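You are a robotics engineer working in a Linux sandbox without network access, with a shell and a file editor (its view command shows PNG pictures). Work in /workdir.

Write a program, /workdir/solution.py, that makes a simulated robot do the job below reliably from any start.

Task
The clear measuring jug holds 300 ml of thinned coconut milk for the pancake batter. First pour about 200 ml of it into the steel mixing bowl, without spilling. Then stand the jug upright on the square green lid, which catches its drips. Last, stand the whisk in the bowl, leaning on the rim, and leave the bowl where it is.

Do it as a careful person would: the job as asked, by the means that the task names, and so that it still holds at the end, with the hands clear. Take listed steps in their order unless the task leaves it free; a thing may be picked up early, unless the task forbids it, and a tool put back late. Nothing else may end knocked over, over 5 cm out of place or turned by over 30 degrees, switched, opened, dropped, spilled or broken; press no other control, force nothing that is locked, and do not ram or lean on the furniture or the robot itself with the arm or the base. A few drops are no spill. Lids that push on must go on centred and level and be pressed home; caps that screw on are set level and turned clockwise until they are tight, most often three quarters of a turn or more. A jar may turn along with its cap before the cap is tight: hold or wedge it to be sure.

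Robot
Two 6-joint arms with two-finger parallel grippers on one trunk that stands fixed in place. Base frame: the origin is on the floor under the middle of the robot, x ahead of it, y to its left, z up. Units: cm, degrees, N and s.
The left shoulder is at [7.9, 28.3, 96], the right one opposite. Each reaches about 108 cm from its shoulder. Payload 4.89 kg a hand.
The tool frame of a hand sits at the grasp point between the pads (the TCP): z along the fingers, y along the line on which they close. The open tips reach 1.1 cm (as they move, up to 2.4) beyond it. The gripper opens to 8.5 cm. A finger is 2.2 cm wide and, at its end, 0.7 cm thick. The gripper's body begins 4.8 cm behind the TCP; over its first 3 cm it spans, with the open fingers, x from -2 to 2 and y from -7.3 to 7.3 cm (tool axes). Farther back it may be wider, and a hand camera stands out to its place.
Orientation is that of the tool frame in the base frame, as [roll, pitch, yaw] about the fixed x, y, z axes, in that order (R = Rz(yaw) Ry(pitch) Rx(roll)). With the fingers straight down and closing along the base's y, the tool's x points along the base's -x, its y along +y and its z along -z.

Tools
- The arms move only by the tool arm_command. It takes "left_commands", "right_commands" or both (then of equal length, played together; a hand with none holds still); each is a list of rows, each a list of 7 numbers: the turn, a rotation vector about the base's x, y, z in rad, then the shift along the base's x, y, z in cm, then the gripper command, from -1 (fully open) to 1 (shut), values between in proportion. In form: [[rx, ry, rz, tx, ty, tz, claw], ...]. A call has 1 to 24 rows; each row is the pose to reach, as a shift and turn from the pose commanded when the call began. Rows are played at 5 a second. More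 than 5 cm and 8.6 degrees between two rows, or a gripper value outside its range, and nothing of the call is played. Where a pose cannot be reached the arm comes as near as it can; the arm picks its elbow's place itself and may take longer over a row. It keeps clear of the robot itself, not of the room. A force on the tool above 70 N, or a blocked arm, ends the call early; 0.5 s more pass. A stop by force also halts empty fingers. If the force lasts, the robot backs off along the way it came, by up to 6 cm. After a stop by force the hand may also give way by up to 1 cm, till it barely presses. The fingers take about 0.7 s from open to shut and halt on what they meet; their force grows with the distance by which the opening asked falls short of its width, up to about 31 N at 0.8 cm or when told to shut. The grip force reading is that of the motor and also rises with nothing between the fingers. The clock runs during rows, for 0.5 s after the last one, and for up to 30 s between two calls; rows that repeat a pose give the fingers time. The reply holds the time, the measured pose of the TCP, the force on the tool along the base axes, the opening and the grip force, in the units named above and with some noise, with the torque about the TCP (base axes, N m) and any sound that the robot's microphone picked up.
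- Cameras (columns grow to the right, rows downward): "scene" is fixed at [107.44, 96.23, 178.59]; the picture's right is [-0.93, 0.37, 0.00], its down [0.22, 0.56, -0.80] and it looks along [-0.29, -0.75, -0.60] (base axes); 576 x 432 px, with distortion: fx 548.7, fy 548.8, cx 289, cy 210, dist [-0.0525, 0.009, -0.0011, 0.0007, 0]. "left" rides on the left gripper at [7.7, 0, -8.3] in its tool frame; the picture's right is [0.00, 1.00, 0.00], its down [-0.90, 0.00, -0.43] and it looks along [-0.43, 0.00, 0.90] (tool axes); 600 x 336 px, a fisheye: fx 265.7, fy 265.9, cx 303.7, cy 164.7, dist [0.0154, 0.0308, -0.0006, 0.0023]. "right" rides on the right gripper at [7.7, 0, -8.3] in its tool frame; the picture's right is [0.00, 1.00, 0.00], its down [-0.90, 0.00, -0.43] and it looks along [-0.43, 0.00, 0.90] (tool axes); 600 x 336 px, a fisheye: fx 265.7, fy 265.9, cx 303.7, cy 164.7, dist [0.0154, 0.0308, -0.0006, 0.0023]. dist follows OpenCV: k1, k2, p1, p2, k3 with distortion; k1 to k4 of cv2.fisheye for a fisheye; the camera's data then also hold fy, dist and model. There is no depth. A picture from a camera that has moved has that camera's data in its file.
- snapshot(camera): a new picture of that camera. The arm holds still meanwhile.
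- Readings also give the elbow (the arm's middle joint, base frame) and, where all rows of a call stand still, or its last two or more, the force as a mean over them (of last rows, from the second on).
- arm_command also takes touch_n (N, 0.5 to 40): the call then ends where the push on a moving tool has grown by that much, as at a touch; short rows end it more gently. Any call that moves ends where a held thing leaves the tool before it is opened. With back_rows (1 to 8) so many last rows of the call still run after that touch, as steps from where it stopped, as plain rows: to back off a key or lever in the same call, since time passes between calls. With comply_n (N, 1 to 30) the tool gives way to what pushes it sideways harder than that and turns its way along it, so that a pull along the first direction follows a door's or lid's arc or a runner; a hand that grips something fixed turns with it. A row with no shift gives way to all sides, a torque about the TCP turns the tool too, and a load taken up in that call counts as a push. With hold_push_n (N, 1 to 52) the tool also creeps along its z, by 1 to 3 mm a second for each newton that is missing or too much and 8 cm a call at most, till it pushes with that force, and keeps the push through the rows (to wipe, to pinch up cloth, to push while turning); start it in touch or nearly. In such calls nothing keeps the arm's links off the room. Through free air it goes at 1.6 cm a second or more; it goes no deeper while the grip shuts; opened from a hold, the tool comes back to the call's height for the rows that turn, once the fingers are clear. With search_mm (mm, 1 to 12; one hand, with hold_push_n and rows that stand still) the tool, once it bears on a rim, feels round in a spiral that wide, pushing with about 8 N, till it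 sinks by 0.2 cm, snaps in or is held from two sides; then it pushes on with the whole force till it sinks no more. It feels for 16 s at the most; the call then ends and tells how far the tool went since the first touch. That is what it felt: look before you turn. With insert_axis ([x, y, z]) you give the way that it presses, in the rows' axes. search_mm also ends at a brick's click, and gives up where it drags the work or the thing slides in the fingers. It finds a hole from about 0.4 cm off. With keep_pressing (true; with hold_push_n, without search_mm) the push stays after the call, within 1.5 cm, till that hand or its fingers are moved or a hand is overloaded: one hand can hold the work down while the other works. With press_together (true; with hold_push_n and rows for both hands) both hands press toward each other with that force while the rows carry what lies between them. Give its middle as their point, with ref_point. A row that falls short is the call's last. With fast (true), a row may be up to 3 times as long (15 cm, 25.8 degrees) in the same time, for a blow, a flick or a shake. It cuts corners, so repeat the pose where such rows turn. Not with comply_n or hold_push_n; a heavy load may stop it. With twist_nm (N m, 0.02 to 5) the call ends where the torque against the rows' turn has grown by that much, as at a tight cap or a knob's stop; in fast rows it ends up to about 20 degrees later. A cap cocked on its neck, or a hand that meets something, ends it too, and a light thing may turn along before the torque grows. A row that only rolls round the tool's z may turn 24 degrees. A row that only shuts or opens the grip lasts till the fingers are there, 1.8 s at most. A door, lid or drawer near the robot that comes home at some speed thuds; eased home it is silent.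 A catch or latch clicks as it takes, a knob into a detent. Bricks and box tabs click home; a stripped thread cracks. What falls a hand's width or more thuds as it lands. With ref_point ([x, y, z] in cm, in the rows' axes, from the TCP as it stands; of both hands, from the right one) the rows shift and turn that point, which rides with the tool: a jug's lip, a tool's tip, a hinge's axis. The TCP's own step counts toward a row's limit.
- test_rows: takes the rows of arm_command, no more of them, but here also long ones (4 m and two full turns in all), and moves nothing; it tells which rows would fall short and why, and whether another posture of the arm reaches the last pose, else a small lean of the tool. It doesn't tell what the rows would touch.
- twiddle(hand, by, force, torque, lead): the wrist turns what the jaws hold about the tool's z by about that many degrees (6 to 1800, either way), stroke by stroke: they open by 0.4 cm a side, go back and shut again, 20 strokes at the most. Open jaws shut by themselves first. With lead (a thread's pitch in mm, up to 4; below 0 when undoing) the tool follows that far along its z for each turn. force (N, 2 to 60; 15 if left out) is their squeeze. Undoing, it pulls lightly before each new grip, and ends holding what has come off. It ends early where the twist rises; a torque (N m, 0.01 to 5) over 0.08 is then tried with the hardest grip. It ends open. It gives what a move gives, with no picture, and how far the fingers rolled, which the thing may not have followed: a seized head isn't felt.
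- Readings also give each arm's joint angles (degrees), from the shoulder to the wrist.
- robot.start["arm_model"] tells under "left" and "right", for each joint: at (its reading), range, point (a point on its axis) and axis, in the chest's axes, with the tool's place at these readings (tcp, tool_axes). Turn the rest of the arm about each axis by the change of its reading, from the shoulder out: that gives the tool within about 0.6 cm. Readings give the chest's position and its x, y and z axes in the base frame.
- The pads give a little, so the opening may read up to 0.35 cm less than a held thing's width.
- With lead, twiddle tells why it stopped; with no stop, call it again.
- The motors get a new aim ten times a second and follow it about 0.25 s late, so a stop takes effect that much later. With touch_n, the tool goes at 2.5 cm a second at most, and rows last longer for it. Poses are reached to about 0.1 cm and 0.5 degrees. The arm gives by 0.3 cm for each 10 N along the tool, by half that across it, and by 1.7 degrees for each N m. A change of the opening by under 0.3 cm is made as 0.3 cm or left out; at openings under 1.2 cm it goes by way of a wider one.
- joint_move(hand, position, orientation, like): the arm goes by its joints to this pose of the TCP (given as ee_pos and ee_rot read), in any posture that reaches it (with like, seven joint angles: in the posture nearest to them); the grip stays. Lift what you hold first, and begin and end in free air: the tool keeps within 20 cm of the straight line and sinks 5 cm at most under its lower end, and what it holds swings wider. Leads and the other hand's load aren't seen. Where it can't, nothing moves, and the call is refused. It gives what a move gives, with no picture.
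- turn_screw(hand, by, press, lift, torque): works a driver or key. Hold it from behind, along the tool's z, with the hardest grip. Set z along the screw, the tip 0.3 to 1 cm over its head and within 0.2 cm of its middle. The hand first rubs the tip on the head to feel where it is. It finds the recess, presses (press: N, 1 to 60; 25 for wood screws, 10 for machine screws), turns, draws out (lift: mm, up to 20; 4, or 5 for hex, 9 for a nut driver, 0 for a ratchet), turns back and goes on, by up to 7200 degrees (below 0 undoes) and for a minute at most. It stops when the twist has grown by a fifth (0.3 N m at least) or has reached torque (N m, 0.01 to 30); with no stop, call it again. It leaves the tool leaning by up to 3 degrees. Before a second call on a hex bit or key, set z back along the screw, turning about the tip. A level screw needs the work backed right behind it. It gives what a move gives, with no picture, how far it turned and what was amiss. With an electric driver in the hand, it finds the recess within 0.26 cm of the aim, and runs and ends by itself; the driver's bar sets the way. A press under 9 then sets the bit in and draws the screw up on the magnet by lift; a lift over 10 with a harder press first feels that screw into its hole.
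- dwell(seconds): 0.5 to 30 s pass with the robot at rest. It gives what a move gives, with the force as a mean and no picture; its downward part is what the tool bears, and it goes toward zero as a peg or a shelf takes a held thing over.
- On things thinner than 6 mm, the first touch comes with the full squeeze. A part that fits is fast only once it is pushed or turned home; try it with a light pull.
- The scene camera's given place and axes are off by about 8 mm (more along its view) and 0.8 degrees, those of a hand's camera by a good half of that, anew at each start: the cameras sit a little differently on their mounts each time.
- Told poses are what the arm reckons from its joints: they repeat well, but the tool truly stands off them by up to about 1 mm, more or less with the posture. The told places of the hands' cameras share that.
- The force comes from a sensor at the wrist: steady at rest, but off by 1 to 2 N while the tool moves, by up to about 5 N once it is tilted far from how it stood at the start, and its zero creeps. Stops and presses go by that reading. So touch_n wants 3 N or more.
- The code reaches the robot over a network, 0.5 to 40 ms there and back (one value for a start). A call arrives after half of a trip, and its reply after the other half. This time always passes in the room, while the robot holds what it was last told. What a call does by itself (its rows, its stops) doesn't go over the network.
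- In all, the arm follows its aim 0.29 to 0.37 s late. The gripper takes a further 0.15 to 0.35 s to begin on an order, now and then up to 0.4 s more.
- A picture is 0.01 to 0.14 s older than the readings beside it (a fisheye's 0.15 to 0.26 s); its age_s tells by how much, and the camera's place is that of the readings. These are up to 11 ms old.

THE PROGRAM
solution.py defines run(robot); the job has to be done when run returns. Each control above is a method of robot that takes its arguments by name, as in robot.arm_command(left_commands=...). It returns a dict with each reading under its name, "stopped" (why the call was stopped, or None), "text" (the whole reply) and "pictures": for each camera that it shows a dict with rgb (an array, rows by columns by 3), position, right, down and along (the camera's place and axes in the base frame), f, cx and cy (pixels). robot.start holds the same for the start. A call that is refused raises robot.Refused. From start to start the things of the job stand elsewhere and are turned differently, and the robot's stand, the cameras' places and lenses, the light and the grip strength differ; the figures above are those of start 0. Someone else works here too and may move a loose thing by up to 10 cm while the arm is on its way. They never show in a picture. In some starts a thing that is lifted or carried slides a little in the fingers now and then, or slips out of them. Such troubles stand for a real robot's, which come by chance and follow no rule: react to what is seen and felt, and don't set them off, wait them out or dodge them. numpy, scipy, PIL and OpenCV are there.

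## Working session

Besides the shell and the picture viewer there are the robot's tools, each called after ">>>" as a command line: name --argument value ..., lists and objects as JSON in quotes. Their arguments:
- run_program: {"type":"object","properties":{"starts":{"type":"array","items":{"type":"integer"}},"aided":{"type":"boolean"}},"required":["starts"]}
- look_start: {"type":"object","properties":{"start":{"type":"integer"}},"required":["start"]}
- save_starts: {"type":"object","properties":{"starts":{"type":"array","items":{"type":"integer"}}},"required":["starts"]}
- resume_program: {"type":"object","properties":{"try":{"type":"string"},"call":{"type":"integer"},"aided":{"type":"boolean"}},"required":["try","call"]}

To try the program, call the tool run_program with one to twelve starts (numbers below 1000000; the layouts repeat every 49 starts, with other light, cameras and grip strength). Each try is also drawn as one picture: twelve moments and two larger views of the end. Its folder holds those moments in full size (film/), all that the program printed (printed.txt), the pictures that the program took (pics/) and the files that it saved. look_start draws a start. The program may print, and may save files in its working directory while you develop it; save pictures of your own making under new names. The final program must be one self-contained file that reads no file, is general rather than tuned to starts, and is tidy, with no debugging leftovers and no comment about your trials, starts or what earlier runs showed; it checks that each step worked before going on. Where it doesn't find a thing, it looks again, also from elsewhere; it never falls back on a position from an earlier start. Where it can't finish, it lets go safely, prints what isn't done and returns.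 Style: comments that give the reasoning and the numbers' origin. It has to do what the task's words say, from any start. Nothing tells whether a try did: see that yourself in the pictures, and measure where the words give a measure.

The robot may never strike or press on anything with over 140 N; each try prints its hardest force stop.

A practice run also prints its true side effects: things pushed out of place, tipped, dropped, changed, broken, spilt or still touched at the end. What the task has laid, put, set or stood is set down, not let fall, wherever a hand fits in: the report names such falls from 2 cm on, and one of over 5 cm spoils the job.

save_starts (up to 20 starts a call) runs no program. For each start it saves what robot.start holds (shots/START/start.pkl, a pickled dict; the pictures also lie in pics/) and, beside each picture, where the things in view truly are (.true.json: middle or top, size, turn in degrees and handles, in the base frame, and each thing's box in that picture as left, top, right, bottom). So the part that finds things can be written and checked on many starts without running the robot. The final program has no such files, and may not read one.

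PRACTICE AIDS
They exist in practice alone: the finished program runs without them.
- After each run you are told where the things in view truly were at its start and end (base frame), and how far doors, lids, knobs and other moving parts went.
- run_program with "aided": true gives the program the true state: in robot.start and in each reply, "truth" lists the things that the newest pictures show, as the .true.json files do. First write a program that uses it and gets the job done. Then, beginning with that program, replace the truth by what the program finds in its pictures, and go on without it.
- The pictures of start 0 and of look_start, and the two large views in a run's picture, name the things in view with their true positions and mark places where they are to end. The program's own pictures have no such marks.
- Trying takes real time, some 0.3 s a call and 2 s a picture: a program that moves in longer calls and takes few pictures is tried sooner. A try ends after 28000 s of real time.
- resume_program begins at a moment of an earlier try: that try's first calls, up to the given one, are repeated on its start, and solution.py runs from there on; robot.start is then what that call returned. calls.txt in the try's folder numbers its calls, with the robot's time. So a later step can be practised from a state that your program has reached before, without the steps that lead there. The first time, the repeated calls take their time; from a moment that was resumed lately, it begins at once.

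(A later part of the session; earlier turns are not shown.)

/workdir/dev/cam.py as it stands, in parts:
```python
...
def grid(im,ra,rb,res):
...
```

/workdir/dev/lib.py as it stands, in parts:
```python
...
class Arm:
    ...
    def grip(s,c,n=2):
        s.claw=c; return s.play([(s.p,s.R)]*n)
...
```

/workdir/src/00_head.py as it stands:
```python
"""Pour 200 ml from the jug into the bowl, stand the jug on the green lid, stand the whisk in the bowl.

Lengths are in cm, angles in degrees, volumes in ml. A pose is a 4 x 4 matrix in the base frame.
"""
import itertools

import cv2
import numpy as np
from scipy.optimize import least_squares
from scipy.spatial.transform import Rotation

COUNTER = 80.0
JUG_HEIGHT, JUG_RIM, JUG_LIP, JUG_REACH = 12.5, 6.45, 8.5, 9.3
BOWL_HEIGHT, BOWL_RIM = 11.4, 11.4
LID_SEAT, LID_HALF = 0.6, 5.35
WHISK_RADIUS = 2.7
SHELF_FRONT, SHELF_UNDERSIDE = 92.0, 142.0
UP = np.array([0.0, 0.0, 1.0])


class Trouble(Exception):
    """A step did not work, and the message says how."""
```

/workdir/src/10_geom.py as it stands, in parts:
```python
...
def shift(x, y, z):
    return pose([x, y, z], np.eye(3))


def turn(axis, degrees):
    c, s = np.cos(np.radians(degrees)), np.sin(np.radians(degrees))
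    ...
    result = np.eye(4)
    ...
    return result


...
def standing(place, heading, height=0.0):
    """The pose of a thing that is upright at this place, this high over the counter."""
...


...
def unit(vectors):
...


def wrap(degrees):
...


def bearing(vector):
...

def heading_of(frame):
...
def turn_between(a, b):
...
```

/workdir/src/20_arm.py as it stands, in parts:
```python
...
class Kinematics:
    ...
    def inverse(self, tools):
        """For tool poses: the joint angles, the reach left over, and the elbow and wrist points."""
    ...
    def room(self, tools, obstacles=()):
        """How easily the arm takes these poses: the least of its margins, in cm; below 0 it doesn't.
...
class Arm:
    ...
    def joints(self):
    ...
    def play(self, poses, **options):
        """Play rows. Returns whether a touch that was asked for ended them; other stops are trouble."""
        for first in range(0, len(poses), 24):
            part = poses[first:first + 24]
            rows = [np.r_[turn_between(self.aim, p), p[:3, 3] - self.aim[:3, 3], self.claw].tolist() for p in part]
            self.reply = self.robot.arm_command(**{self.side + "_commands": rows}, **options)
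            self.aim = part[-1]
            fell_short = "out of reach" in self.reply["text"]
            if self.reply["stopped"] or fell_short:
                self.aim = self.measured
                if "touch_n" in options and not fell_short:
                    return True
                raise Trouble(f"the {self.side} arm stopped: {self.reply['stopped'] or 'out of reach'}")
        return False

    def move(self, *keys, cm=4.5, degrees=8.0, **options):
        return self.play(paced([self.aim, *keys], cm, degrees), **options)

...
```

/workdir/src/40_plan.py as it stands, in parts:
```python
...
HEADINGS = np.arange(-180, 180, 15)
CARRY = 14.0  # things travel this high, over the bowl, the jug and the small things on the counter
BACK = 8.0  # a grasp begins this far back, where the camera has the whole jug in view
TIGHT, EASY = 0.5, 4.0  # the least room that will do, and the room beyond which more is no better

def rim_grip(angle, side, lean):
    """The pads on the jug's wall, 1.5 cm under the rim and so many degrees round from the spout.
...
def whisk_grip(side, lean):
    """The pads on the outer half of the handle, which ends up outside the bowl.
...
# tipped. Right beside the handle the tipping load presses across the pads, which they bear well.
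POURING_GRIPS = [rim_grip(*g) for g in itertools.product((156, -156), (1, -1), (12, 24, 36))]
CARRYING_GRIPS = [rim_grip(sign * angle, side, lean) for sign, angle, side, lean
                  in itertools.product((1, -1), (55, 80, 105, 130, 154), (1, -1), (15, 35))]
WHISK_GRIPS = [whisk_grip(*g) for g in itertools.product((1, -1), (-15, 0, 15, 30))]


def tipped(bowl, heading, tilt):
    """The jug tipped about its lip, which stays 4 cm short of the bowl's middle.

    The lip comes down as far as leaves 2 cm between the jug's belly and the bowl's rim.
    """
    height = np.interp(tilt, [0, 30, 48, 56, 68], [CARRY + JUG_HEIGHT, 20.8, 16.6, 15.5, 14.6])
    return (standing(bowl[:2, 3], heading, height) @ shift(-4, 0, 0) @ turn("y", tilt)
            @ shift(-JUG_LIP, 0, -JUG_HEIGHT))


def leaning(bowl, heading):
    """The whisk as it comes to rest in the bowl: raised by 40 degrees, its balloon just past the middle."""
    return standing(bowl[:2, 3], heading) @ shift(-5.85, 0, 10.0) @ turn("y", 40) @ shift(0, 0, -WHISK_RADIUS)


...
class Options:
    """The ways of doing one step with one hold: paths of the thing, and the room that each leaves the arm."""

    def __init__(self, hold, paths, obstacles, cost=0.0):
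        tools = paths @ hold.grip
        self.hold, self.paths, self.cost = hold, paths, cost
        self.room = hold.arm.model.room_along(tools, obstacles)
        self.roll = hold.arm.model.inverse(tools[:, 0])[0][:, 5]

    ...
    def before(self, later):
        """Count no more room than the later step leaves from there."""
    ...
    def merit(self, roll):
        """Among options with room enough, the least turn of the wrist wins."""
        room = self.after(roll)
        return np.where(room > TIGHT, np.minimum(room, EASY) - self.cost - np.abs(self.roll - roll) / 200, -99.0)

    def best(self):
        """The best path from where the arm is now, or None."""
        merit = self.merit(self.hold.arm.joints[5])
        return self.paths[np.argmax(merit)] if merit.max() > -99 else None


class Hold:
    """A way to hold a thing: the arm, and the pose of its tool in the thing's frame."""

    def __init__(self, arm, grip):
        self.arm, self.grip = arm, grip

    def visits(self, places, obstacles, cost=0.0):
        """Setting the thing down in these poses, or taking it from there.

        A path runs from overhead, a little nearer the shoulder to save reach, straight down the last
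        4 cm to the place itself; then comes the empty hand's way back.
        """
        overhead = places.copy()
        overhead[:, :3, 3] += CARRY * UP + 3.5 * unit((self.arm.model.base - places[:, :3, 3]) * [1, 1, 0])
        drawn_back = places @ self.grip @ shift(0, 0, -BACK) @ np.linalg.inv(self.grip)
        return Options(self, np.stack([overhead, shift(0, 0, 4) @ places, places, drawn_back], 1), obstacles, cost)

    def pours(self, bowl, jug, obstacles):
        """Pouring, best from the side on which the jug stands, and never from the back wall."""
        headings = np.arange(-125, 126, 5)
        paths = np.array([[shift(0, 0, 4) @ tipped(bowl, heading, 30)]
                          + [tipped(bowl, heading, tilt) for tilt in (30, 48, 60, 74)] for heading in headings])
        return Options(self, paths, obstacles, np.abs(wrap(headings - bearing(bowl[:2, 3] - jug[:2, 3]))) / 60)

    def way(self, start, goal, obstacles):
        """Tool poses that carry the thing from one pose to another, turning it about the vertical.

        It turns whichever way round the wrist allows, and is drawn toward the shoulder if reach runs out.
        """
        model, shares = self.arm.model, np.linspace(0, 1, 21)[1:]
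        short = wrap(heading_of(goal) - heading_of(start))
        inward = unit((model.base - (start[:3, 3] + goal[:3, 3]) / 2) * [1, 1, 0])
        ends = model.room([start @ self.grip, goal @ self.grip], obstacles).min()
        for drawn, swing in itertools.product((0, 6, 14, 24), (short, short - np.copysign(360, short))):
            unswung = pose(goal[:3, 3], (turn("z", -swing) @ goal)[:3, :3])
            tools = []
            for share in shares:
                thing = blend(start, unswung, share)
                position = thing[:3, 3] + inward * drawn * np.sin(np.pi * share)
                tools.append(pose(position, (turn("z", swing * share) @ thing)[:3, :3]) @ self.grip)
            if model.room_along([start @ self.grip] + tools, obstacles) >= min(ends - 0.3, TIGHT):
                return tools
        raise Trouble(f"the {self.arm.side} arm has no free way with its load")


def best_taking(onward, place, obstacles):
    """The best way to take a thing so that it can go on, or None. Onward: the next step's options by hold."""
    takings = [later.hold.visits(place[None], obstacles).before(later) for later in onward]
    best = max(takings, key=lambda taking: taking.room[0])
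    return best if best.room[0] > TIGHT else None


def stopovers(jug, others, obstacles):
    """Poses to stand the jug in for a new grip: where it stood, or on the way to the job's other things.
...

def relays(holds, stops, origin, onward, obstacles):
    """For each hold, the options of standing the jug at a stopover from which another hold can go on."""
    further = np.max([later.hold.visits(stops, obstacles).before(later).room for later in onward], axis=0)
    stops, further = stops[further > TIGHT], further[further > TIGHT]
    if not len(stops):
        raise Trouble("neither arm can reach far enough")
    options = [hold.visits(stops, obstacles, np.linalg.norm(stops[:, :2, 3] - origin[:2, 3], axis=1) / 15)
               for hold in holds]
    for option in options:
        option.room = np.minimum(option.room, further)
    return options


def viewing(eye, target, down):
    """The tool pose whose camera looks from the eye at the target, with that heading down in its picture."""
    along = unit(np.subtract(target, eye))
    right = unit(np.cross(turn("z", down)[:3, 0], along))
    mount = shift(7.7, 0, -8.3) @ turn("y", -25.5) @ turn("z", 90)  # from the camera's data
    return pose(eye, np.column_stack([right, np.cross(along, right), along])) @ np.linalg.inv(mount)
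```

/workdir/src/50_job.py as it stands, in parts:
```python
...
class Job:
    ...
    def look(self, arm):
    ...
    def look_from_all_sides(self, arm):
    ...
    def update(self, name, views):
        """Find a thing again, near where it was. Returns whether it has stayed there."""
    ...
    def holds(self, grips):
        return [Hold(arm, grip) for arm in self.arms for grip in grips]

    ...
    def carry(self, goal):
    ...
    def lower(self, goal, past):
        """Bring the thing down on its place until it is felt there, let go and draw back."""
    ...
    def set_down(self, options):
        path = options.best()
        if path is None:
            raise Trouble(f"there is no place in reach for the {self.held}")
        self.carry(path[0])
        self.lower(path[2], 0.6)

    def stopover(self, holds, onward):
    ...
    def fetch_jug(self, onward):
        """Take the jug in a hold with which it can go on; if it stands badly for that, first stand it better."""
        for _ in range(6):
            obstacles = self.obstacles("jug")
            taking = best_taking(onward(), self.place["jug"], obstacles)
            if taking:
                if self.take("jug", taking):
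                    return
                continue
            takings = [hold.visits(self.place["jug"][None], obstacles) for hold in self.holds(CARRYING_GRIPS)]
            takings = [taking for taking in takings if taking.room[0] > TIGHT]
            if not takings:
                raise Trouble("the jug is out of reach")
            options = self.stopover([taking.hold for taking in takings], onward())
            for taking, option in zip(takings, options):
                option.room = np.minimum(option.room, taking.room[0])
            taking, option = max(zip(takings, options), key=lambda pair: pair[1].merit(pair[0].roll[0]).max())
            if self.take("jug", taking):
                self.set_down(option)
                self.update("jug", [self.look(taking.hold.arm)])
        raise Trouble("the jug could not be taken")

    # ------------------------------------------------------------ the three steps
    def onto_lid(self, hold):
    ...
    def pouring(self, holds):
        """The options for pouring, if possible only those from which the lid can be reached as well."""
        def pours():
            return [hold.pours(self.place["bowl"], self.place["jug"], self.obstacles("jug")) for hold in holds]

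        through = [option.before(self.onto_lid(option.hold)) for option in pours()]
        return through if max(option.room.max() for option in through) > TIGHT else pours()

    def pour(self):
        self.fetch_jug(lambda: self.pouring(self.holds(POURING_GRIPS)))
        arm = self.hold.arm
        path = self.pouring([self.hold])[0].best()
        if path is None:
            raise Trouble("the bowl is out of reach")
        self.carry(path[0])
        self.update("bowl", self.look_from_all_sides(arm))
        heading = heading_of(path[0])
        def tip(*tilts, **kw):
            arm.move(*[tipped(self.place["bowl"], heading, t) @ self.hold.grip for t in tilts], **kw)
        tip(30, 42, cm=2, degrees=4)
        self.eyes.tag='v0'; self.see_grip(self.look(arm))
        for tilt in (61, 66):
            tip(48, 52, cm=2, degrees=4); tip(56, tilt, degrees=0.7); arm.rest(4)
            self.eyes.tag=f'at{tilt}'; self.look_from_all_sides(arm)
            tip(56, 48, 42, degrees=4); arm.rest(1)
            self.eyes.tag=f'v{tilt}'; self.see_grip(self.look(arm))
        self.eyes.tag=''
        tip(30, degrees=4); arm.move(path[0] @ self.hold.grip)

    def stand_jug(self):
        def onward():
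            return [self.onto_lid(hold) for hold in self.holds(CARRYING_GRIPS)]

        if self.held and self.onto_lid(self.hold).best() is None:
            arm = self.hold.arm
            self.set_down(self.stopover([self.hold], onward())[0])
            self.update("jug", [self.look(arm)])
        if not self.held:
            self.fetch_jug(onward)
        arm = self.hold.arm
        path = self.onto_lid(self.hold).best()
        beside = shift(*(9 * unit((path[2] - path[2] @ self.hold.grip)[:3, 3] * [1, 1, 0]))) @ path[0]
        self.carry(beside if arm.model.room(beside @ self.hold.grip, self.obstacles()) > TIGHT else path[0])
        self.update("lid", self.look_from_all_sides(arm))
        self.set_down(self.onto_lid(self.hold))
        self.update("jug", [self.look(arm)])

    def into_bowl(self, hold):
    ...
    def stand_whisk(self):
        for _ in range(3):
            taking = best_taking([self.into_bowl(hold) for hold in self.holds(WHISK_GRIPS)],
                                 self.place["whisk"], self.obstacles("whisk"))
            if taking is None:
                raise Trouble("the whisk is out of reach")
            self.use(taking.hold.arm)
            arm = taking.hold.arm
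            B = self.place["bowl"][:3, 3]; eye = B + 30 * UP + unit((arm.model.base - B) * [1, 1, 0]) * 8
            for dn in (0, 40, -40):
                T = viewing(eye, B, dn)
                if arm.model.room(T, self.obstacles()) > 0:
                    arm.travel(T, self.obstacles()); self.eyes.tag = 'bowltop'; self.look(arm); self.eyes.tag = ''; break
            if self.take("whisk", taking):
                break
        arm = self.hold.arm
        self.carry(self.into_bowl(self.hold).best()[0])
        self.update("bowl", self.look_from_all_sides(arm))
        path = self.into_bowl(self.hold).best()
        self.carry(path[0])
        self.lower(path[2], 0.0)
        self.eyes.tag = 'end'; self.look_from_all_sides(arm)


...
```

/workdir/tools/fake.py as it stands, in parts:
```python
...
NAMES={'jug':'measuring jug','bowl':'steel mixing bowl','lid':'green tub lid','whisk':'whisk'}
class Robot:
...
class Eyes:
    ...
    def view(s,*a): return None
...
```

```bash
cd /workdir; python - <<'E'
p='/workdir/src/20_arm.py'; s=open(p).read()
s=s.replace('''        for first in range(0, len(poses), 24):
            part = poses[first:first + 24]
''','''        while poses:
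            # Up to 24 rows a call, and fewer where their rotation vectors would grow past a quarter turn.
            part = list(itertools.takewhile(lambda p: np.linalg.norm(turn_between(self.aim, p)) < 1.6, poses[:24]))
            poses = poses[len(part):]
''')
s=s.replace("cm=4.5, degrees=8.0","cm=4.5, degrees=7.5")
open(p,'w').write(s)
E
python tools/fake.py
```

```text
 0 161s 98 room 4.4 cpu 2.1 | jug L 5.3 q6 -129 -> 5cm -25 | jug L 5.2 q6 154 -> 26cm -15 | whisk L 5.3 q6 107 -> 44cm -78
 1 135s 80 room 4.0 cpu 2.1 | jug R 7.4 q6 119 -> 22cm 138 | jug L 4.0 q6 104 -> 20cm 30 !!! the whisk is out of reach ['stand_whisk']
 2 172s 105 room 0.5 cpu 2.4 | jug R 5.9 q6 120 -> 5cm -33 | jug L 4.0 q6 157 -> 22cm -30 | whisk L 9.0 q6 -89 -> 29cm 20
 3 124s 79 room 0.2 cpu 0.7 | jug L 0.5 q6 90 -> 21cm 42 | whisk L 6.1 q6 -93 -> 34cm 30
 4 127s 80 room 3.2 cpu 0.7 | jug L 3.7 q6 153 -> 39cm -20 | whisk L 9.0 q6 -99 -> 30cm 22
 5 168s 104 room 1.8 cpu 1.8 | jug R 3.5 q6 146 -> 0cm 60 | jug L 1.8 q6 98 -> 32cm 15 | whisk L 8.4 q6 -116 -> 29cm 57
 6 152s 97 room 4.0 cpu 2.2 | jug L 5.8 q6 138 -> 0cm 18 | jug L 4.0 q6 129 -> 61cm -30 | whisk L 8.4 q6 -29 -> 49cm 23
 7 127s 79 room 0.7 cpu 0.9 | jug L 1.4 q6 77 -> 52cm -2 | whisk L 6.7 q6 134 -> 50cm -74
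 8 170s 103 room 2.4 cpu 2.4 | jug R 6.0 q6 45 -> 0cm -85 | jug L 2.4 q6 155 -> 33cm -15 | whisk L 4.9 q6 152 -> 65cm -93
 9 133s 82 room 0.4 cpu 0.9 | jug L 3.7 q6 -132 -> 40cm -48 | whisk L 8.8 q6 -56 -> 41cm 12
10 134s 83 room 1.8 cpu 0.9 | jug L 1.8 q6 -166 -> 20cm -5 | whisk L 8.9 q6 -68 -> 27cm 18
11 172s 103 room 2.1 cpu 2.4 | jug R 7.0 q6 151 -> 5cm 123 | jug L 4.4 q6 158 -> 18cm -15 | whisk L 2.1 q6 -85 -> 34cm 74
12 169s 104 room 0.9 cpu 2.3 | jug R 8.9 q6 101 -> 0cm 57 | jug L 0.9 q6 82 -> 36cm 30 | whisk L 7.8 q6 -108 -> 44cm 8
13 166s 102 room 3.4 cpu 1.9 | jug R 7.2 q6 47 -> 0cm 28 | jug L 3.4 q6 157 -> 22cm -15 | whisk L 9.0 q6 -97 -> 26cm 26
14 169s 103 room 4.2 cpu 2.0 | jug R 5.4 q6 -76 -> 10cm 7 | jug L 4.2 q6 149 -> 26cm -30 | whisk L 8.5 q6 -146 -> 19cm 68
15 166s 103 room 0.3 cpu 1.9 | jug L 5.5 q6 -135 -> 5cm 18 | jug L 5.6 q6 138 -> 45cm -15 | whisk L 8.5 q6 -145 -> 40cm 80
16 138s 84 room 0.8 cpu 0.7 | jug L 2.1 q6 -143 -> 46cm -50 | whisk L 7.7 q6 1 -> 39cm 114
17 139s 85 room 1.3 cpu 0.7 | jug R 1.3 q6 -131 -> 29cm 10 | whisk L 7.7 q6 1 -> 28cm 93
18 172s 104 room 1.7 cpu 2.1 | jug R 2.7 q6 84 -> 0cm -77 | jug L 2.3 q6 153 -> 33cm -15 | whisk L 6.4 q6 117 -> 52cm -60
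19 125s 79 room 1.2 cpu 0.7 | jug L 0.9 q6 83 -> 36cm 28 | whisk L 7.2 q6 -65 -> 28cm 7
20 131s 81 room 1.2 cpu 0.7 | jug L 2.6 q6 116 -> 28cm 22 | whisk L 6.8 q6 107 -> 42cm -17
21 170s 103 room 0.5 cpu 2.1 | jug R 2.0 q6 105 -> 0cm -44 | jug L 0.5 q6 159 -> 28cm -15 | whisk L 1.4 q6 97 -> 50cm -91
22 167s 102 room 4.0 cpu 2.0 | jug R 6.6 q6 -114 -> 5cm 30 | jug L 5.1 q6 146 -> 29cm -15 | whisk L 4.4 q6 -53 -> 37cm 24
23 153s 96 room 3.3 cpu 2.1 | jug L 4.4 q6 159 -> 5cm -57 | jug L 3.3 q6 158 -> 39cm -30 | whisk L 5.8 q6 -61 -> 42cm 18
24 157s 97 room 3.6 cpu 2.4 | jug L 8.0 q6 144 -> 5cm -83 | jug L 4.3 q6 158 -> 40cm -30 | whisk L 7.5 q6 -110 -> 47cm 59
25 124s 79 room 4.7 cpu 0.7 | jug L 4.8 q6 141 -> 24cm -4 | whisk L 7.9 q6 -63 -> 44cm 14
26 135s 83 room 2.5 cpu 0.8 | jug L 4.1 q6 -142 -> 35cm -38 | whisk L 9.0 q6 -80 -> 53cm 14
27 137s 81 room 3.5 cpu 2.1 | jug R 6.5 q6 150 -> 16cm 140 | jug L 3.5 q6 123 -> 20cm 15 !!! the whisk is out of reach ['stand_whisk']
28 137s 83 room 3.8 cpu 0.7 | jug L 3.8 q6 -161 -> 29cm -2 | whisk L 9.0 q6 -74 -> 33cm 27
29 130s 80 room 3.0 cpu 0.7 | jug L 3.9 q6 158 -> 26cm -39 | whisk L 8.9 q6 -69 -> 31cm 18
30 178s 106 room 1.7 cpu 2.5 | jug R 4.9 q6 156 -> 0cm 56 | jug L 2.1 q6 160 -> 27cm -15 | whisk L 6.3 q6 -125 -> 42cm 88
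31 160s 100 room 2.7 cpu 1.9 | jug L 3.6 q6 148 -> 10cm -46 | jug L 4.1 q6 -160 -> 44cm -15 | whisk L 8.3 q6 -24 -> 35cm 16
32 171s 103 room 4.7 cpu 2.2 | jug R 7.1 q6 -136 -> 16cm -92 | jug L 6.1 q6 153 -> 20cm -15 | whisk L 6.4 q6 -81 -> 50cm 48
33 124s 79 room 5.3 cpu 0.7 | jug L 5.4 q6 112 -> 36cm 10 | whisk L 8.8 q6 -53 -> 27cm 11
34 124s 79 room 4.2 cpu 0.7 | jug L 8.4 q6 143 -> 32cm -19 | whisk L 6.3 q6 105 -> 32cm -55
35 128s 78 room 3.0 cpu 1.8 | jug L 6.1 q6 -145 -> 5cm 28 | jug L 3.8 q6 140 -> 28cm 0 !!! the whisk is out of reach ['stand_whisk']
36 213s 128 room 2.8 cpu 3.9 | jug R 6.3 q6 142 -> 16cm 128 | jug L 4.0 q6 141 -> 0cm 15 | jug R 10.2 q6 127 -> 27cm -30 | whisk L 7.4 q6 -51 -> 30cm 8
37 126s 80 room 0.3 cpu 0.7 | jug L 0.9 q6 97 -> 21cm 34 | whisk L 7.2 q6 19 -> 48cm 37
38 168s 103 room 1.7 cpu 1.8 | jug R 6.8 q6 -124 -> 5cm 21 | jug L 2.9 q6 151 -> 38cm -15 | whisk L 1.7 q6 -61 -> 36cm 59
39 124s 79 room 3.0 cpu 0.7 | jug L 1.7 q6 128 -> 25cm -26 | whisk L 8.8 q6 -52 -> 36cm 16
40 126s 78 room 3.4 cpu 0.7 | jug L 5.1 q6 134 -> 23cm -6 | whisk L 6.7 q6 134 -> 39cm -84
41 155s 98 room 1.5 cpu 2.3 | jug L 8.9 q6 98 -> 0cm -70 | jug L 3.0 q6 158 -> 59cm -45 | whisk L 9.0 q6 -73 -> 40cm 31
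42 138s 83 room 0.7 cpu 0.8 | jug L 0.7 q6 -170 -> 25cm -7 | whisk L 7.6 q6 -95 -> 34cm 32
43 29s 17 room 5.6 cpu 0.6 !!! the jug is out of reach ['pour', 'fetch_jug']
44 125s 80 room 4.3 cpu 0.7 | jug L 6.7 q6 117 -> 30cm 7 | whisk L 9.0 q6 -106 -> 30cm -9
45 127s 79 room 2.5 cpu 0.7 | jug L 1.4 q6 101 -> 33cm 19 | whisk L 8.8 q6 -105 -> 32cm 35
46 172s 105 room 0.7 cpu 2.2 | jug R 8.4 q6 130 -> 0cm 100 | jug R 0.7 q6 -111 -> 37cm 15 | whisk L 9.0 q6 -98 -> 29cm 37
47 128s 79 room 0.8 cpu 0.7 | jug L 0.5 q6 167 -> 39cm -44 | whisk L 6.4 q6 114 -> 38cm -58
48 125s 78 room 1.3 cpu 0.7 | jug L 2.5 q6 130 -> 44cm -27 | whisk L 8.7 q6 -49 -> 39cm 2
```

```bash
cd /workdir; python - <<'E'
p='/workdir/src/40_plan.py'; s=open(p).read()
s=s.replace('''POURING_GRIPS = [rim_grip(*g) for g in itertools.product((156, -156), (1, -1), (12, 24, 36))]
CARRYING_GRIPS = [rim_grip(sign * angle, side, lean) for sign, angle, side, lean
                  in itertools.product((1, -1), (55, 80, 105, 130, 154), (1, -1), (15, 35))]
WHISK_GRIPS = [whisk_grip(*g) for g in itertools.product((1, -1), (-15, 0, 15, 30))]
''','''# Each grip comes with a cost, in cm of room: a moderate lean holds best and gives the camera the best view.
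POURING_GRIPS = [(rim_grip(angle, side, lean), abs(lean - 24) / 20)
                 for angle, side, lean in itertools.product((156, -156), (1, -1), (12, 24, 36))]
CARRYING_GRIPS = [(rim_grip(sign * angle, side, lean), (lean - 20) / 14) for sign, angle, side, lean
                  in itertools.product((1, -1), (50, 70, 90, 110, 130, 150), (1, -1), (20, 34, 48))]
WHISK_GRIPS = [(whisk_grip(side, lean), abs(lean - 10) / 20 + (side < 0))
               for side, lean in itertools.product((1, -1), (-10, 10, 25, 40))]
''')
s=s.replace("TIGHT, EASY = 0.5, 4.0  # the least room that will do, and the room beyond which more is no better",
"LEAST, ENOUGH, EASY = -0.3, 1.2, 4.0  # room: what will just do, what a plan should leave, and plenty")
s=s.replace('''        self.hold, self.paths, self.cost = hold, paths, cost
''','''        self.hold, self.paths, self.cost = hold, paths, hold.cost + cost
''')
s=s.replace("np.where(room > TIGHT, np.minimum","np.where(room > LEAST, np.minimum")
s=s.replace('''    def __init__(self, arm, grip):
        self.arm, self.grip = arm, grip
''','''    def __init__(self, arm, grip, cost=0.0):
        self.arm, self.grip, self.cost = arm, grip, cost
''')
s=s.replace("min(ends - 0.3, TIGHT)","min(ends - 0.3, 0.3)")
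s=s.replace('''    best = max(takings, key=lambda taking: taking.room[0])
    return best if best.room[0] > TIGHT else None
''','''    return max(takings, key=lambda taking: min(taking.room[0], EASY) - taking.cost * (taking.room[0] > ENOUGH)
               + 9 * (taking.room[0] > ENOUGH))
''')
s=s.replace('''so that it can go on, or None. Onward''','''so that it can go on. Onward''')
s=s.replace("further > TIGHT","further > LEAST")
s=s.replace("CARRY * UP + 3.5 * unit","CARRY * UP + 4.0 * unit").replace("CARRY = 14.0","CARRY = 13.5")
open(p,'w').write(s)
p='/workdir/src/50_job.py'; s=open(p).read()
s=s.replace("[Hold(arm, grip) for arm in self.arms for grip in grips]","[Hold(arm, *grip) for arm in self.arms for grip in grips]")
s=s.replace('''        for _ in range(6):
            obstacles = self.obstacles("jug")
            taking = best_taking(onward(), self.place["jug"], obstacles)
            if taking:
''','''        wanted = ENOUGH
        for _ in range(6):
            obstacles = self.obstacles("jug")
            taking = best_taking(onward(), self.place["jug"], obstacles)
            if taking.room[0] >= min(wanted, max(later.room.max() for later in onward())):
''')
s=s.replace("if taking.room[0] > TIGHT]","if taking.room[0] > LEAST]")
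s=s.replace('''                self.update("jug", [self.look(taking.hold.arm)])
''','''                self.update("jug", [self.look(taking.hold.arm)])
                wanted = 0.0
''')
s=s.replace("for option in through) > TIGHT","for option in through) > (LEAST if self.held else 0.5)")
s=s.replace("self.obstacles()) > TIGHT else path[0]","self.obstacles()) > ENOUGH else path[0]")
s=s.replace("            if taking is None:\n","            if taking.room[0] < LEAST:\n")
open(p,'w').write(s)
E
python tools/fake.py
```

```text
 0 166s 102 room 4.0 cpu 3.4 | jug R 9.2 q6 108 -> 5cm -25 | jug L 5.2 q6 154 -> 26cm -15 | whisk L 4.3 q6 104 -> 44cm -93
 1 167s 100 room 2.9 cpu 3.1 | jug R 8.3 q6 145 -> 22cm 138 | jug L 4.0 q6 104 -> 20cm 30 | whisk L 3.6 q6 116 -> 36cm -67
 2 172s 105 room 0.5 cpu 3.7 | jug R 4.1 q6 104 -> 5cm -33 | jug L 4.0 q6 157 -> 22cm -30 | whisk L 4.5 q6 -78 -> 29cm 20
 3 171s 105 room 0.2 cpu 3.0 | jug R 6.8 q6 151 -> 10cm 72 | jug L 4.9 q6 -149 -> 18cm -15 | whisk L 5.1 q6 -90 -> 36cm 45
 4 125s 79 room 3.2 cpu 1.1 | jug L 3.3 q6 97 -> 39cm -5 | whisk L 4.5 q6 -87 -> 32cm 37
 5 169s 104 room 1.8 cpu 2.7 | jug R 5.5 q6 145 -> 0cm 60 | jug L 1.8 q6 98 -> 32cm 15 | whisk L 3.5 q6 -108 -> 31cm 72
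 6 163s 101 room 4.0 cpu 3.4 | jug L 6.9 q6 -139 -> 0cm 18 | jug L 4.0 q6 129 -> 61cm -30 | whisk L 6.2 q6 -25 -> 51cm 38
 7 127s 79 room 1.2 cpu 1.1 | jug L 1.4 q6 77 -> 52cm -2 | whisk L 7.0 q6 132 -> 50cm -74
 8 171s 103 room 2.4 cpu 3.3 | jug R 3.0 q6 38 -> 0cm -85 | jug L 2.4 q6 155 -> 33cm -15 | whisk L 3.9 q6 150 -> 62cm -123
 9 133s 82 room 0.4 cpu 1.1 | jug L 3.7 q6 -132 -> 40cm -48 | whisk L 4.5 q6 -47 -> 43cm 27
10 134s 83 room 1.8 cpu 1.2 | jug L 1.8 q6 -166 -> 20cm -5 | whisk L 6.6 q6 -59 -> 29cm 33
11 168s 101 room 4.1 cpu 3.0 | jug R 5.4 q6 156 -> 5cm 123 | jug L 4.4 q6 158 -> 18cm -15 | whisk L 1.3 q6 120 -> 21cm -76
12 157s 98 room 0.9 cpu 3.4 | jug L 2.9 q6 98 -> 0cm 57 | jug L 0.9 q6 82 -> 36cm 30 | whisk L 5.0 q6 83 -> 44cm 8
13 171s 104 room 3.4 cpu 2.8 | jug R 5.1 q6 156 -> 0cm 28 | jug L 3.4 q6 157 -> 22cm -15 | whisk L 8.1 q6 -95 -> 26cm 26
14 168s 103 room 4.2 cpu 3.3 | jug R 4.9 q6 -80 -> 10cm 7 | jug L 4.2 q6 149 -> 26cm -30 | whisk L 4.5 q6 -140 -> 19cm 38
15 168s 104 room 0.3 cpu 3.0 | jug L 4.8 q6 -152 -> 5cm 18 | jug L 5.6 q6 138 -> 45cm -15 | whisk L 4.5 q6 -138 -> 41cm 95
16 138s 84 room 0.8 cpu 1.2 | jug L 2.1 q6 -143 -> 46cm -50 | whisk L 4.5 q6 1 -> 39cm 114
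17 136s 83 room 1.3 cpu 1.2 | jug R 1.3 q6 -131 -> 29cm 10 | whisk L 7.7 q6 1 -> 31cm 33
18 168s 101 room 1.7 cpu 3.7 | jug R 6.1 q6 -114 -> 0cm -77 | jug L 2.3 q6 153 -> 33cm -15 | whisk L 6.1 q6 115 -> 52cm -60
19 162s 101 room 1.5 cpu 2.8 | jug L 9.5 q6 73 -> 0cm 73 | jug L 4.6 q6 -149 -> 36cm -30 | whisk L 6.1 q6 -63 -> 28cm 7
20 131s 81 room 1.2 cpu 1.2 | jug L 2.6 q6 116 -> 28cm 22 | whisk L 4.5 q6 102 -> 42cm -17
21 172s 104 room 0.5 cpu 3.7 | jug R 2.2 q6 99 -> 0cm -44 | jug L 0.5 q6 159 -> 28cm -15 | whisk L 3.7 q6 67 -> 39cm 74
22 167s 101 room 3.3 cpu 3.3 | jug R 6.0 q6 -108 -> 5cm 30 | jug L 5.1 q6 146 -> 29cm -15 | whisk L 3.3 q6 -52 -> 41cm 54
23 153s 96 room 3.3 cpu 3.3 | jug L 6.2 q6 148 -> 5cm -57 | jug L 3.3 q6 156 -> 40cm -30 | whisk L 4.7 q6 -60 -> 44cm 33
24 174s 104 room 3.6 cpu 3.8 | jug R 4.6 q6 56 -> 5cm -83 | jug L 4.4 q6 158 -> 42cm -30 | whisk L 6.5 q6 -108 -> 47cm 59
25 128s 81 room 2.0 cpu 1.2 | jug L 4.1 q6 84 -> 24cm 11 | whisk L 4.9 q6 123 -> 44cm 14
26 138s 84 room 2.5 cpu 1.2 | jug L 4.1 q6 -142 -> 35cm -38 | whisk L 8.2 q6 102 -> 52cm 29
27 169s 103 room 0.9 cpu 3.2 | jug R 8.3 q6 144 -> 10cm 80 | jug L 2.1 q6 -165 -> 30cm -15 | whisk L 2.2 q6 107 -> 30cm -64
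28 137s 83 room 3.8 cpu 0.9 | jug L 3.8 q6 -161 -> 29cm -2 | whisk L 6.6 q6 -65 -> 35cm 42
29 130s 80 room 3.0 cpu 1.3 | jug L 3.9 q6 158 -> 26cm -39 | whisk L 4.3 q6 -60 -> 31cm 18
30 176s 105 room 1.7 cpu 3.7 | jug R 3.4 q6 161 -> 0cm 56 | jug L 2.1 q6 160 -> 27cm -15 | whisk L 6.8 q6 74 -> 52cm -17
31 163s 100 room 2.7 cpu 3.5 | jug L 3.3 q6 -160 -> 5cm 44 | jug L 3.8 q6 158 -> 45cm -30 | whisk L 8.1 q6 -24 -> 35cm 16
32 175s 105 room 3.4 cpu 3.7 | jug R 4.2 q6 49 -> 10cm -92 | jug L 3.4 q6 152 -> 20cm -15 | whisk L 5.3 q6 -80 -> 50cm 48
33 124s 79 room 3.7 cpu 1.2 | jug L 5.4 q6 111 -> 36cm 10 | whisk L 3.7 q6 -47 -> 29cm 26
34 123s 79 room 4.8 cpu 1.2 | jug L 6.2 q6 86 -> 32cm -4 | whisk L 5.1 q6 91 -> 29cm 5
35 163s 100 room 1.4 cpu 3.2 | jug L 3.8 q6 -161 -> 5cm 28 | jug L 3.8 q6 140 -> 28cm 0 | whisk L 1.4 q6 58 -> 24cm 84
36 208s 126 room 2.8 cpu 5.9 | jug R 6.5 q6 152 -> 16cm 128 | jug L 4.0 q6 141 -> 0cm 15 | jug R 5.8 q6 22 -> 27cm -45 | whisk L 6.3 q6 -50 -> 32cm 23
37 158s 99 room 0.3 cpu 3.4 | jug L 4.5 q6 43 -> 0cm 64 | jug L 4.0 q6 -145 -> 21cm -15 | whisk L 6.7 q6 19 -> 47cm 22
38 167s 102 room 0.7 cpu 2.7 | jug R 6.2 q6 -117 -> 5cm 21 | jug L 2.9 q6 151 -> 38cm -15 | whisk L 0.7 q6 -60 -> 36cm 59
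39 124s 79 room 3.0 cpu 1.0 | jug L 1.7 q6 128 -> 25cm -26 | whisk L 8.2 q6 -51 -> 36cm 16
40 126s 79 room 3.4 cpu 1.0 | jug L 5.1 q6 134 -> 23cm -6 | whisk L 7.0 q6 132 -> 39cm -69
41 154s 97 room 1.5 cpu 4.1 | jug L 9.2 q6 109 -> 0cm -70 | jug L 3.0 q6 158 -> 59cm -45 | whisk L 4.5 q6 -63 -> 40cm 31
42 172s 105 room 2.0 cpu 3.5 | jug R 7.4 q6 133 -> 0cm -22 | jug L 4.0 q6 -145 -> 25cm -30 | whisk L 6.5 q6 -93 -> 36cm 47
43 44s 27 room -0.1 cpu 1.7 | jug L -0.1 q6 170 !!! there is no place in reach for the jug ['pour', 'fetch_jug', 'set_down']
44 126s 80 room 4.9 cpu 1.0 | jug L 3.7 q6 118 -> 30cm 7 | whisk L 8.6 q6 77 -> 30cm -9
45 126s 79 room 2.7 cpu 1.1 | jug L 1.4 q6 101 -> 33cm 19 | whisk L 7.8 q6 -103 -> 32cm 35
46 173s 106 room 0.7 cpu 3.2 | jug R 8.6 q6 135 -> 0cm 100 | jug R 0.7 q6 -111 -> 37cm 15 | whisk L 6.8 q6 -87 -> 29cm 37
47 163s 101 room 1.3 cpu 3.3 | jug L 1.8 q6 -96 -> 0cm -59 | jug L 1.3 q6 156 -> 39cm -30 | whisk L 6.8 q6 111 -> 38cm -58
48 125s 78 room 1.7 cpu 1.1 | jug L 2.3 q6 128 -> 44cm -42 | whisk L 4.5 q6 -41 -> 41cm 17
```

```bash
cd /workdir; sed -i 's/(50, 70, 90, 110, 130, 150), (1, -1), (20, 34, 48)/range(50, 151, 10), (1, -1), (20, 34, 48)/' src/40_plan.py
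python - <<'E'
p='/workdir/src/50_job.py'; s=open(p).read()
s=s.replace('''            takings = [taking for taking in takings if taking.room[0] > LEAST]
''','''            takings = sorted((t for t in takings if t.room[0] > LEAST), key=lambda t: t.cost - min(t.room[0], EASY))[:40]
''')
open(p,'w').write(s)
E
cat > /tmp/a.py <<'E'
import sys; sys.argv=['x','0','0','99']
s=open('tools/fake.py').read().split('for st in ([int')[0]; exec(s)
th={}
st=43
for c in ('scene','left','right'):
    for t in json.load(open(f'/workdir/shots/{st}/pics/000_{c}.true.json'))['things']: th.setdefault(t['name'],t)
TRUE={k:standing(th[v]['centre'],th[v]['yaw']) for k,v in NAMES.items()}; TRUE['jug']=TRUE['jug']@turn('z',180)@shift(.35,0,0)
job=Job(Robot(st)); job.place=dict(TRUE); ob=job.obstacles('jug')
G=list(itertools.product((1, -1), range(50, 151, 10), (1, -1), (20, 34, 48)))
for i,h in enumerate(job.holds(CARRYING_GRIPS)):
    o=h.visits(TRUE['jug'][None],ob)
    if o.room[0]>-1.5: print(h.arm.side,G[i%len(G)],o.room.round(1),o.roll.round(),h.arm.model.room(o.paths[0]@h.grip,ob).round(1),h.arm.model.inverse(o.paths[0]@h.grip)[1].round(1))
for o in job.pouring(job.holds(POURING_GRIPS)):
    if o.room.max()>-1: print(o.room.max(),o.roll[o.room.argmax()])
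stops=stopovers(TRUE['jug'],[TRUE[n] for n in ('bowl','lid','whisk')],ob); print(stops[::24,:2,3].round())
f=np.max([l.hold.visits(stops,ob).before(l).room for l in job.pouring(job.holds(POURING_GRIPS))],0).reshape(-1,24); print(f.max(1).round(1),HEADINGS[f.argmax(1)])
E
python /tmp/a.py; python tools/fake.py 0 0 43
```

```text
left (1, 50, 1, 48) [-0.1] [170.] [ 0.6 -0.1  0.2  0.9] [2.9 0.5 0.8 6.1]
left (1, 70, 1, 48) [-0.4] [-173.] [-0.4 -0.2 -0.2 -0.3] [5.3 2.8 3.1 8.7]
left (1, 80, 1, 48) [2.4] [-165.] [2.4 2.5 2.5 2.7] [5.6 3.2 3.5 8.7]
left (1, 90, 1, 34) [-0.5] [-155.] [ 1.3 -0.5  0.1  3.1] [1.9 0.1 0.7 3.7]
left (1, 90, 1, 48) [2.3] [-156.] [4.7 2.3 2.6 5.8] [5.3 2.9 3.2 7.8]
left (1, 100, 1, 48) [1.5] [-147.] [3.8 1.5 1.8 5.1] [4.4 2.1 2.4 6.2]
left (1, 110, 1, 48) [0.1] [-136.] [2.4 0.1 0.5 3.3] [3.  0.7 1.1 3.9]
left (-1, 130, -1, 48) [1.2] [168.] [1.3 1.2 1.2 1.3] [4.4 1.9 2.2 7.8]
left (-1, 140, -1, 48) [2.4] [160.] [4.1 2.4 2.7 4.3] [5.4 3.  3.3 8.9]
left (-1, 150, -1, 34) [-0.5] [148.] [ 1.3 -0.5  0.1  3.4] [1.9 0.1 0.7 4. ]
left (-1, 150, -1, 48) [2.9] [151.] [5.3 2.9 3.3 7.5] [5.9 3.5 3.9 9.1]
right (1, 110, 1, 48) [0.6] [166.] [2.  0.6 0.9 2.1] [3.7 1.2 1.5 7.1]
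right (1, 120, 1, 48) [1.5] [157.] [4.  1.5 1.8 5.1] [4.6 2.1 2.4 7.9]
right (1, 130, 1, 48) [1.9] [148.] [4.3 1.9 2.2 7.3] [4.9 2.5 2.8 7.9]
right (1, 140, 1, 48) [1.6] [138.] [3.9 1.6 2.  6.4] [4.5 2.2 2.6 7. ]
right (1, 150, 1, 48) [0.8] [126.] [2.9 0.8 1.2 4.6] [3.5 1.4 1.8 5.2]
right (-1, 90, -1, 48) [-1.1] [-175.] [-1.1 -0.9 -0.9 -1. ] [4.  1.6 1.9 7.4]
right (-1, 100, -1, 48) [1.5] [-167.] [1.7 1.5 1.8 1.9] [4.5 2.1 2.4 7.7]
right (-1, 110, -1, 48) [1.3] [-158.] [3.8 1.3 1.6 4.9] [4.4 1.9 2.2 7.1]
right (-1, 120, -1, 48) [0.6] [-149.] [3.  0.6 1.  5.1] [3.6 1.2 1.6 5.7]
right (-1, 130, -1, 48) [-0.7] [-139.] [ 1.7 -0.7 -0.2  2.9] [2.3 0.  0.4 3.5]
1.2792658888607396 161.80365563547886
[[104.   1.]
 [104.   6.]
 [ 99.   1.]
 [ 94.   1.]
 [ 88.   1.]
 [ 82.   0.]
 [101.   5.]
 [ 98.  10.]
 [100.  -2.]
 [ 97.  -6.]
 [ 93. -10.]
 [ 89. -15.]
 [ 99.   1.]
 [ 94.   0.]
 [ 88.  -0.]
 [ 82.  -1.]
 [100.   4.]
 [ 95.   7.]
 [ 90.  10.]
 [ 85.  13.]]
[-2.2 -1.7 -0.1  1.3  1.3  1.3 -0.   1.3 -1.5 -1.7  1.1  0.5 -0.2  1.3
  1.3  1.3  0.   1.3  1.3  1.3] [-135 -135 -150 -165 -180 -180 -135 -150 -135 -150 -150 -150 -150 -150
 -180 -180 -150 -165 -180 -180]
43 43s 26 room 2.9 cpu 2.1 | jug L 2.9 q6 151 !!! there is no place in reach for the jug ['pour', 'fetch_jug', 'set_down']
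```

```bash
cd /workdir; python - <<'E'
p='/workdir/src/40_plan.py'; s=open(p).read()
i=s.index('def tipped'); j=s.index('def leaning')
s=s[:i]+'''def tipped(tilt):
    """The jug tipped about its lip, which stays 4 cm short of the spot that is poured at.

    The lip comes down as far as leaves 2 cm between the jug's belly and the bowl's rim.
    """
    height = np.interp(tilt, [30, 48, 56, 68], [20.8, 16.6, 15.5, 14.6])
    return shift(-4, 0, height) @ turn("y", tilt) @ shift(-JUG_LIP, 0, -JUG_HEIGHT)


'''+s[j:]
s=s.replace('''    def __init__(self, hold, paths, obstacles, cost=0.0):
        tools = paths @ hold.grip
        self.hold, self.paths, self.cost = hold, paths, hold.cost + cost
''','''    def __init__(self, hold, goals, paths, obstacles, cost):
        tools = paths @ hold.grip
        self.hold, self.goals, self.paths, self.cost = hold, goals, paths, hold.cost + cost
''')
s=s.replace('''        """The best path from where the arm is now, or None."""
        merit = self.merit(self.hold.arm.joints[5])
        return self.paths[np.argmax(merit)] if merit.max() > -99 else None
''','''        """The best option from where the arm is now: the pose overhead, and the goal."""
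        merit = self.merit(self.hold.arm.joints[5])
        if merit.max() == -99:
            raise Trouble(f"the {self.hold.arm.side} arm cannot reach far enough")
        return self.paths[np.argmax(merit), 0], self.goals[np.argmax(merit)]

    @property
    def open(self):
        return self.merit(self.hold.arm.joints[5]).max() > -99
''')
s=s.replace('''        return Options(self, np.stack([overhead, shift(0, 0, 4) @ places, places, drawn_back], 1), obstacles, cost)
''','''        paths = np.stack([overhead, shift(0, 0, 4) @ places, places, drawn_back], 1)
        return Options(self, places, paths, obstacles, cost)
''')
i=s.index('    def pours'); j=s.index('    def way')
s=s[:i]+'''    def pours(self, bowl, jug, obstacles):
        """Pouring, never from the back wall: best from where the jug stands and at the bowl's middle."""
        headings, nearer = (grid.ravel() for grid in np.meshgrid(np.arange(-125, 126, 5), (0, 3)))
        inward = unit(self.arm.model.base[:2] - bowl[:2, 3])
        spots = np.array([standing(bowl[:2, 3] + inward * n, heading) for heading, n in zip(headings, nearer)])
        path = np.array([shift(0, 0, 4) @ tipped(30)] + [tipped(tilt) for tilt in (30, 48, 60, 74)])
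        cost = np.abs(wrap(headings - bearing(bowl[:2, 3] - jug[:2, 3]))) / 60 + nearer
        return Options(self, spots, spots[:, None] @ path, obstacles, cost)

'''+s[j:]
i=s.index('def relays'); j=s.index('def viewing')
s=s[:i]+'''def relays(holds, stops, origin, onward, obstacles):
    """For each hold, the options of standing the jug at a stopover from which another hold can go on.

    Where none allows that, the jug is at least brought nearer, for a further change of grip.
    """
    further = np.max([later.hold.visits(stops, obstacles).before(later).room for later in onward], axis=0)
    cost = np.where(further > 0, np.linalg.norm(stops[:, :2, 3] - origin[:2, 3], axis=1) / 15, stops[:, 0, 3] / 5)
    options = [hold.visits(stops, obstacles, cost) for hold in holds]
    for option in options:
        option.room = np.where(further > 0, np.minimum(option.room, further), option.room)
    return options


'''+s[j:]
open(p,'w').write(s)
p='/workdir/src/50_job.py'; s=open(p).read()
s=s.replace('''        path = options.best()
        if path is None:
            raise Trouble(f"there is no place in reach for the {self.held}")
        self.carry(path[0])
        self.lower(path[2], 0.6)
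''','''        overhead, goal = options.best()
        self.carry(overhead)
        self.lower(goal, 0.6)
''')
s=s.replace('''        path = self.pouring([self.hold])[0].best()
        if path is None:
            raise Trouble("the bowl is out of reach")
        self.carry(path[0])
        self.update("bowl", self.look_from_all_sides(arm))
        heading = heading_of(path[0])
        def tip(*tilts, **kw):
            arm.move(*[tipped(self.place["bowl"], heading, t) @ self.hold.grip for t in tilts], **kw)
''','''        overhead, spot = self.pouring([self.hold])[0].best()
        self.carry(overhead)
        if not self.update("bowl", self.look_from_all_sides(arm)):
            overhead, spot = self.pouring([self.hold])[0].best()
            self.carry(overhead)
        def tip(*tilts, **kw):
            arm.move(*[spot @ tipped(t) @ self.hold.grip for t in tilts], **kw)
''')
s=s.replace("arm.move(path[0] @ self.hold.grip)","arm.move(overhead @ self.hold.grip)")
s=s.replace("self.onto_lid(self.hold).best() is None","not self.onto_lid(self.hold).open")
s=s.replace('''        path = self.onto_lid(self.hold).best()
        beside = shift(*(9 * unit((path[2] - path[2] @ self.hold.grip)[:3, 3] * [1, 1, 0]))) @ path[0]
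''','''        overhead, goal = self.onto_lid(self.hold).best()
        beside = shift(*(9 * unit((goal - goal @ self.hold.grip)[:3, 3] * [1, 1, 0]))) @ overhead
''').replace("> ENOUGH else path[0])","> ENOUGH else overhead)")
s=s.replace('''        path = self.into_bowl(self.hold).best()
        self.carry(path[0])
        self.lower(path[2], 0.0)
''','''        overhead, goal = self.into_bowl(self.hold).best()
        self.carry(overhead)
        self.lower(goal, 0.0)
''')
open(p,'w').write(s)
E
python tools/fake.py 0 0 43 36 27 46 47 34; python tools/fake.py 1 8 | grep -c . ; python tools/fake.py 1 8 | grep '!!!'
```

```text
43 194s 118 room 0.2 cpu 4.1 | jug L 2.9 q6 151 -> 22cm 3 | jug R 8.6 q6 135 -> 10cm 120 | jug L 1.3 q6 80 -> 30cm 60 | whisk L 0.2 q6 115 -> 33cm -83
36 164s 101 room 0.4 cpu 2.5 | jug R 3.3 q6 -72 -> 10cm -37 | jug L 1.6 q6 164 -> 23cm -30 | whisk L 6.3 q6 -50 -> 32cm 23
27 167s 101 room 0.9 cpu 3.0 | jug R 7.4 q6 98 -> 16cm 80 | jug L 3.4 q6 -158 -> 20cm -15 | whisk L 2.2 q6 107 -> 30cm -64
46 173s 106 room 0.7 cpu 3.3 | jug R 8.6 q6 135 -> 0cm 100 | jug R 2.0 q6 -111 -> 37cm 15 | whisk L 6.8 q6 -87 -> 29cm 37
47 127s 79 room 0.8 cpu 0.9 | jug L 1.6 q6 167 -> 39cm -44 | whisk L 6.8 q6 111 -> 38cm -58
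34 123s 79 room 4.8 cpu 0.8 | jug L 8.0 q6 86 -> 32cm -4 | whisk L 5.1 q6 91 -> 29cm 5
38
22 134s 81 room 2.1 cpu 3.1 | jug R 4.4 q6 -131 -> 10cm 30 | jug L 3.7 q6 144 -> 38cm -15 !!! the whisk is out of reach ['stand_whisk']
23 117s 75 room 0.3 cpu 3.2 | jug L 2.1 q6 159 -> 5cm -33 | jug L 1.3 q6 168 -> 52cm -30 !!! the whisk is out of reach ['stand_whisk']
38 124s 77 room 2.5 cpu 5.2 | jug L 2.5 q6 127 -> 0cm 17 | jug R 6.8 q6 -137 -> 47cm -30 !!! the whisk is out of reach ['stand_whisk']
```

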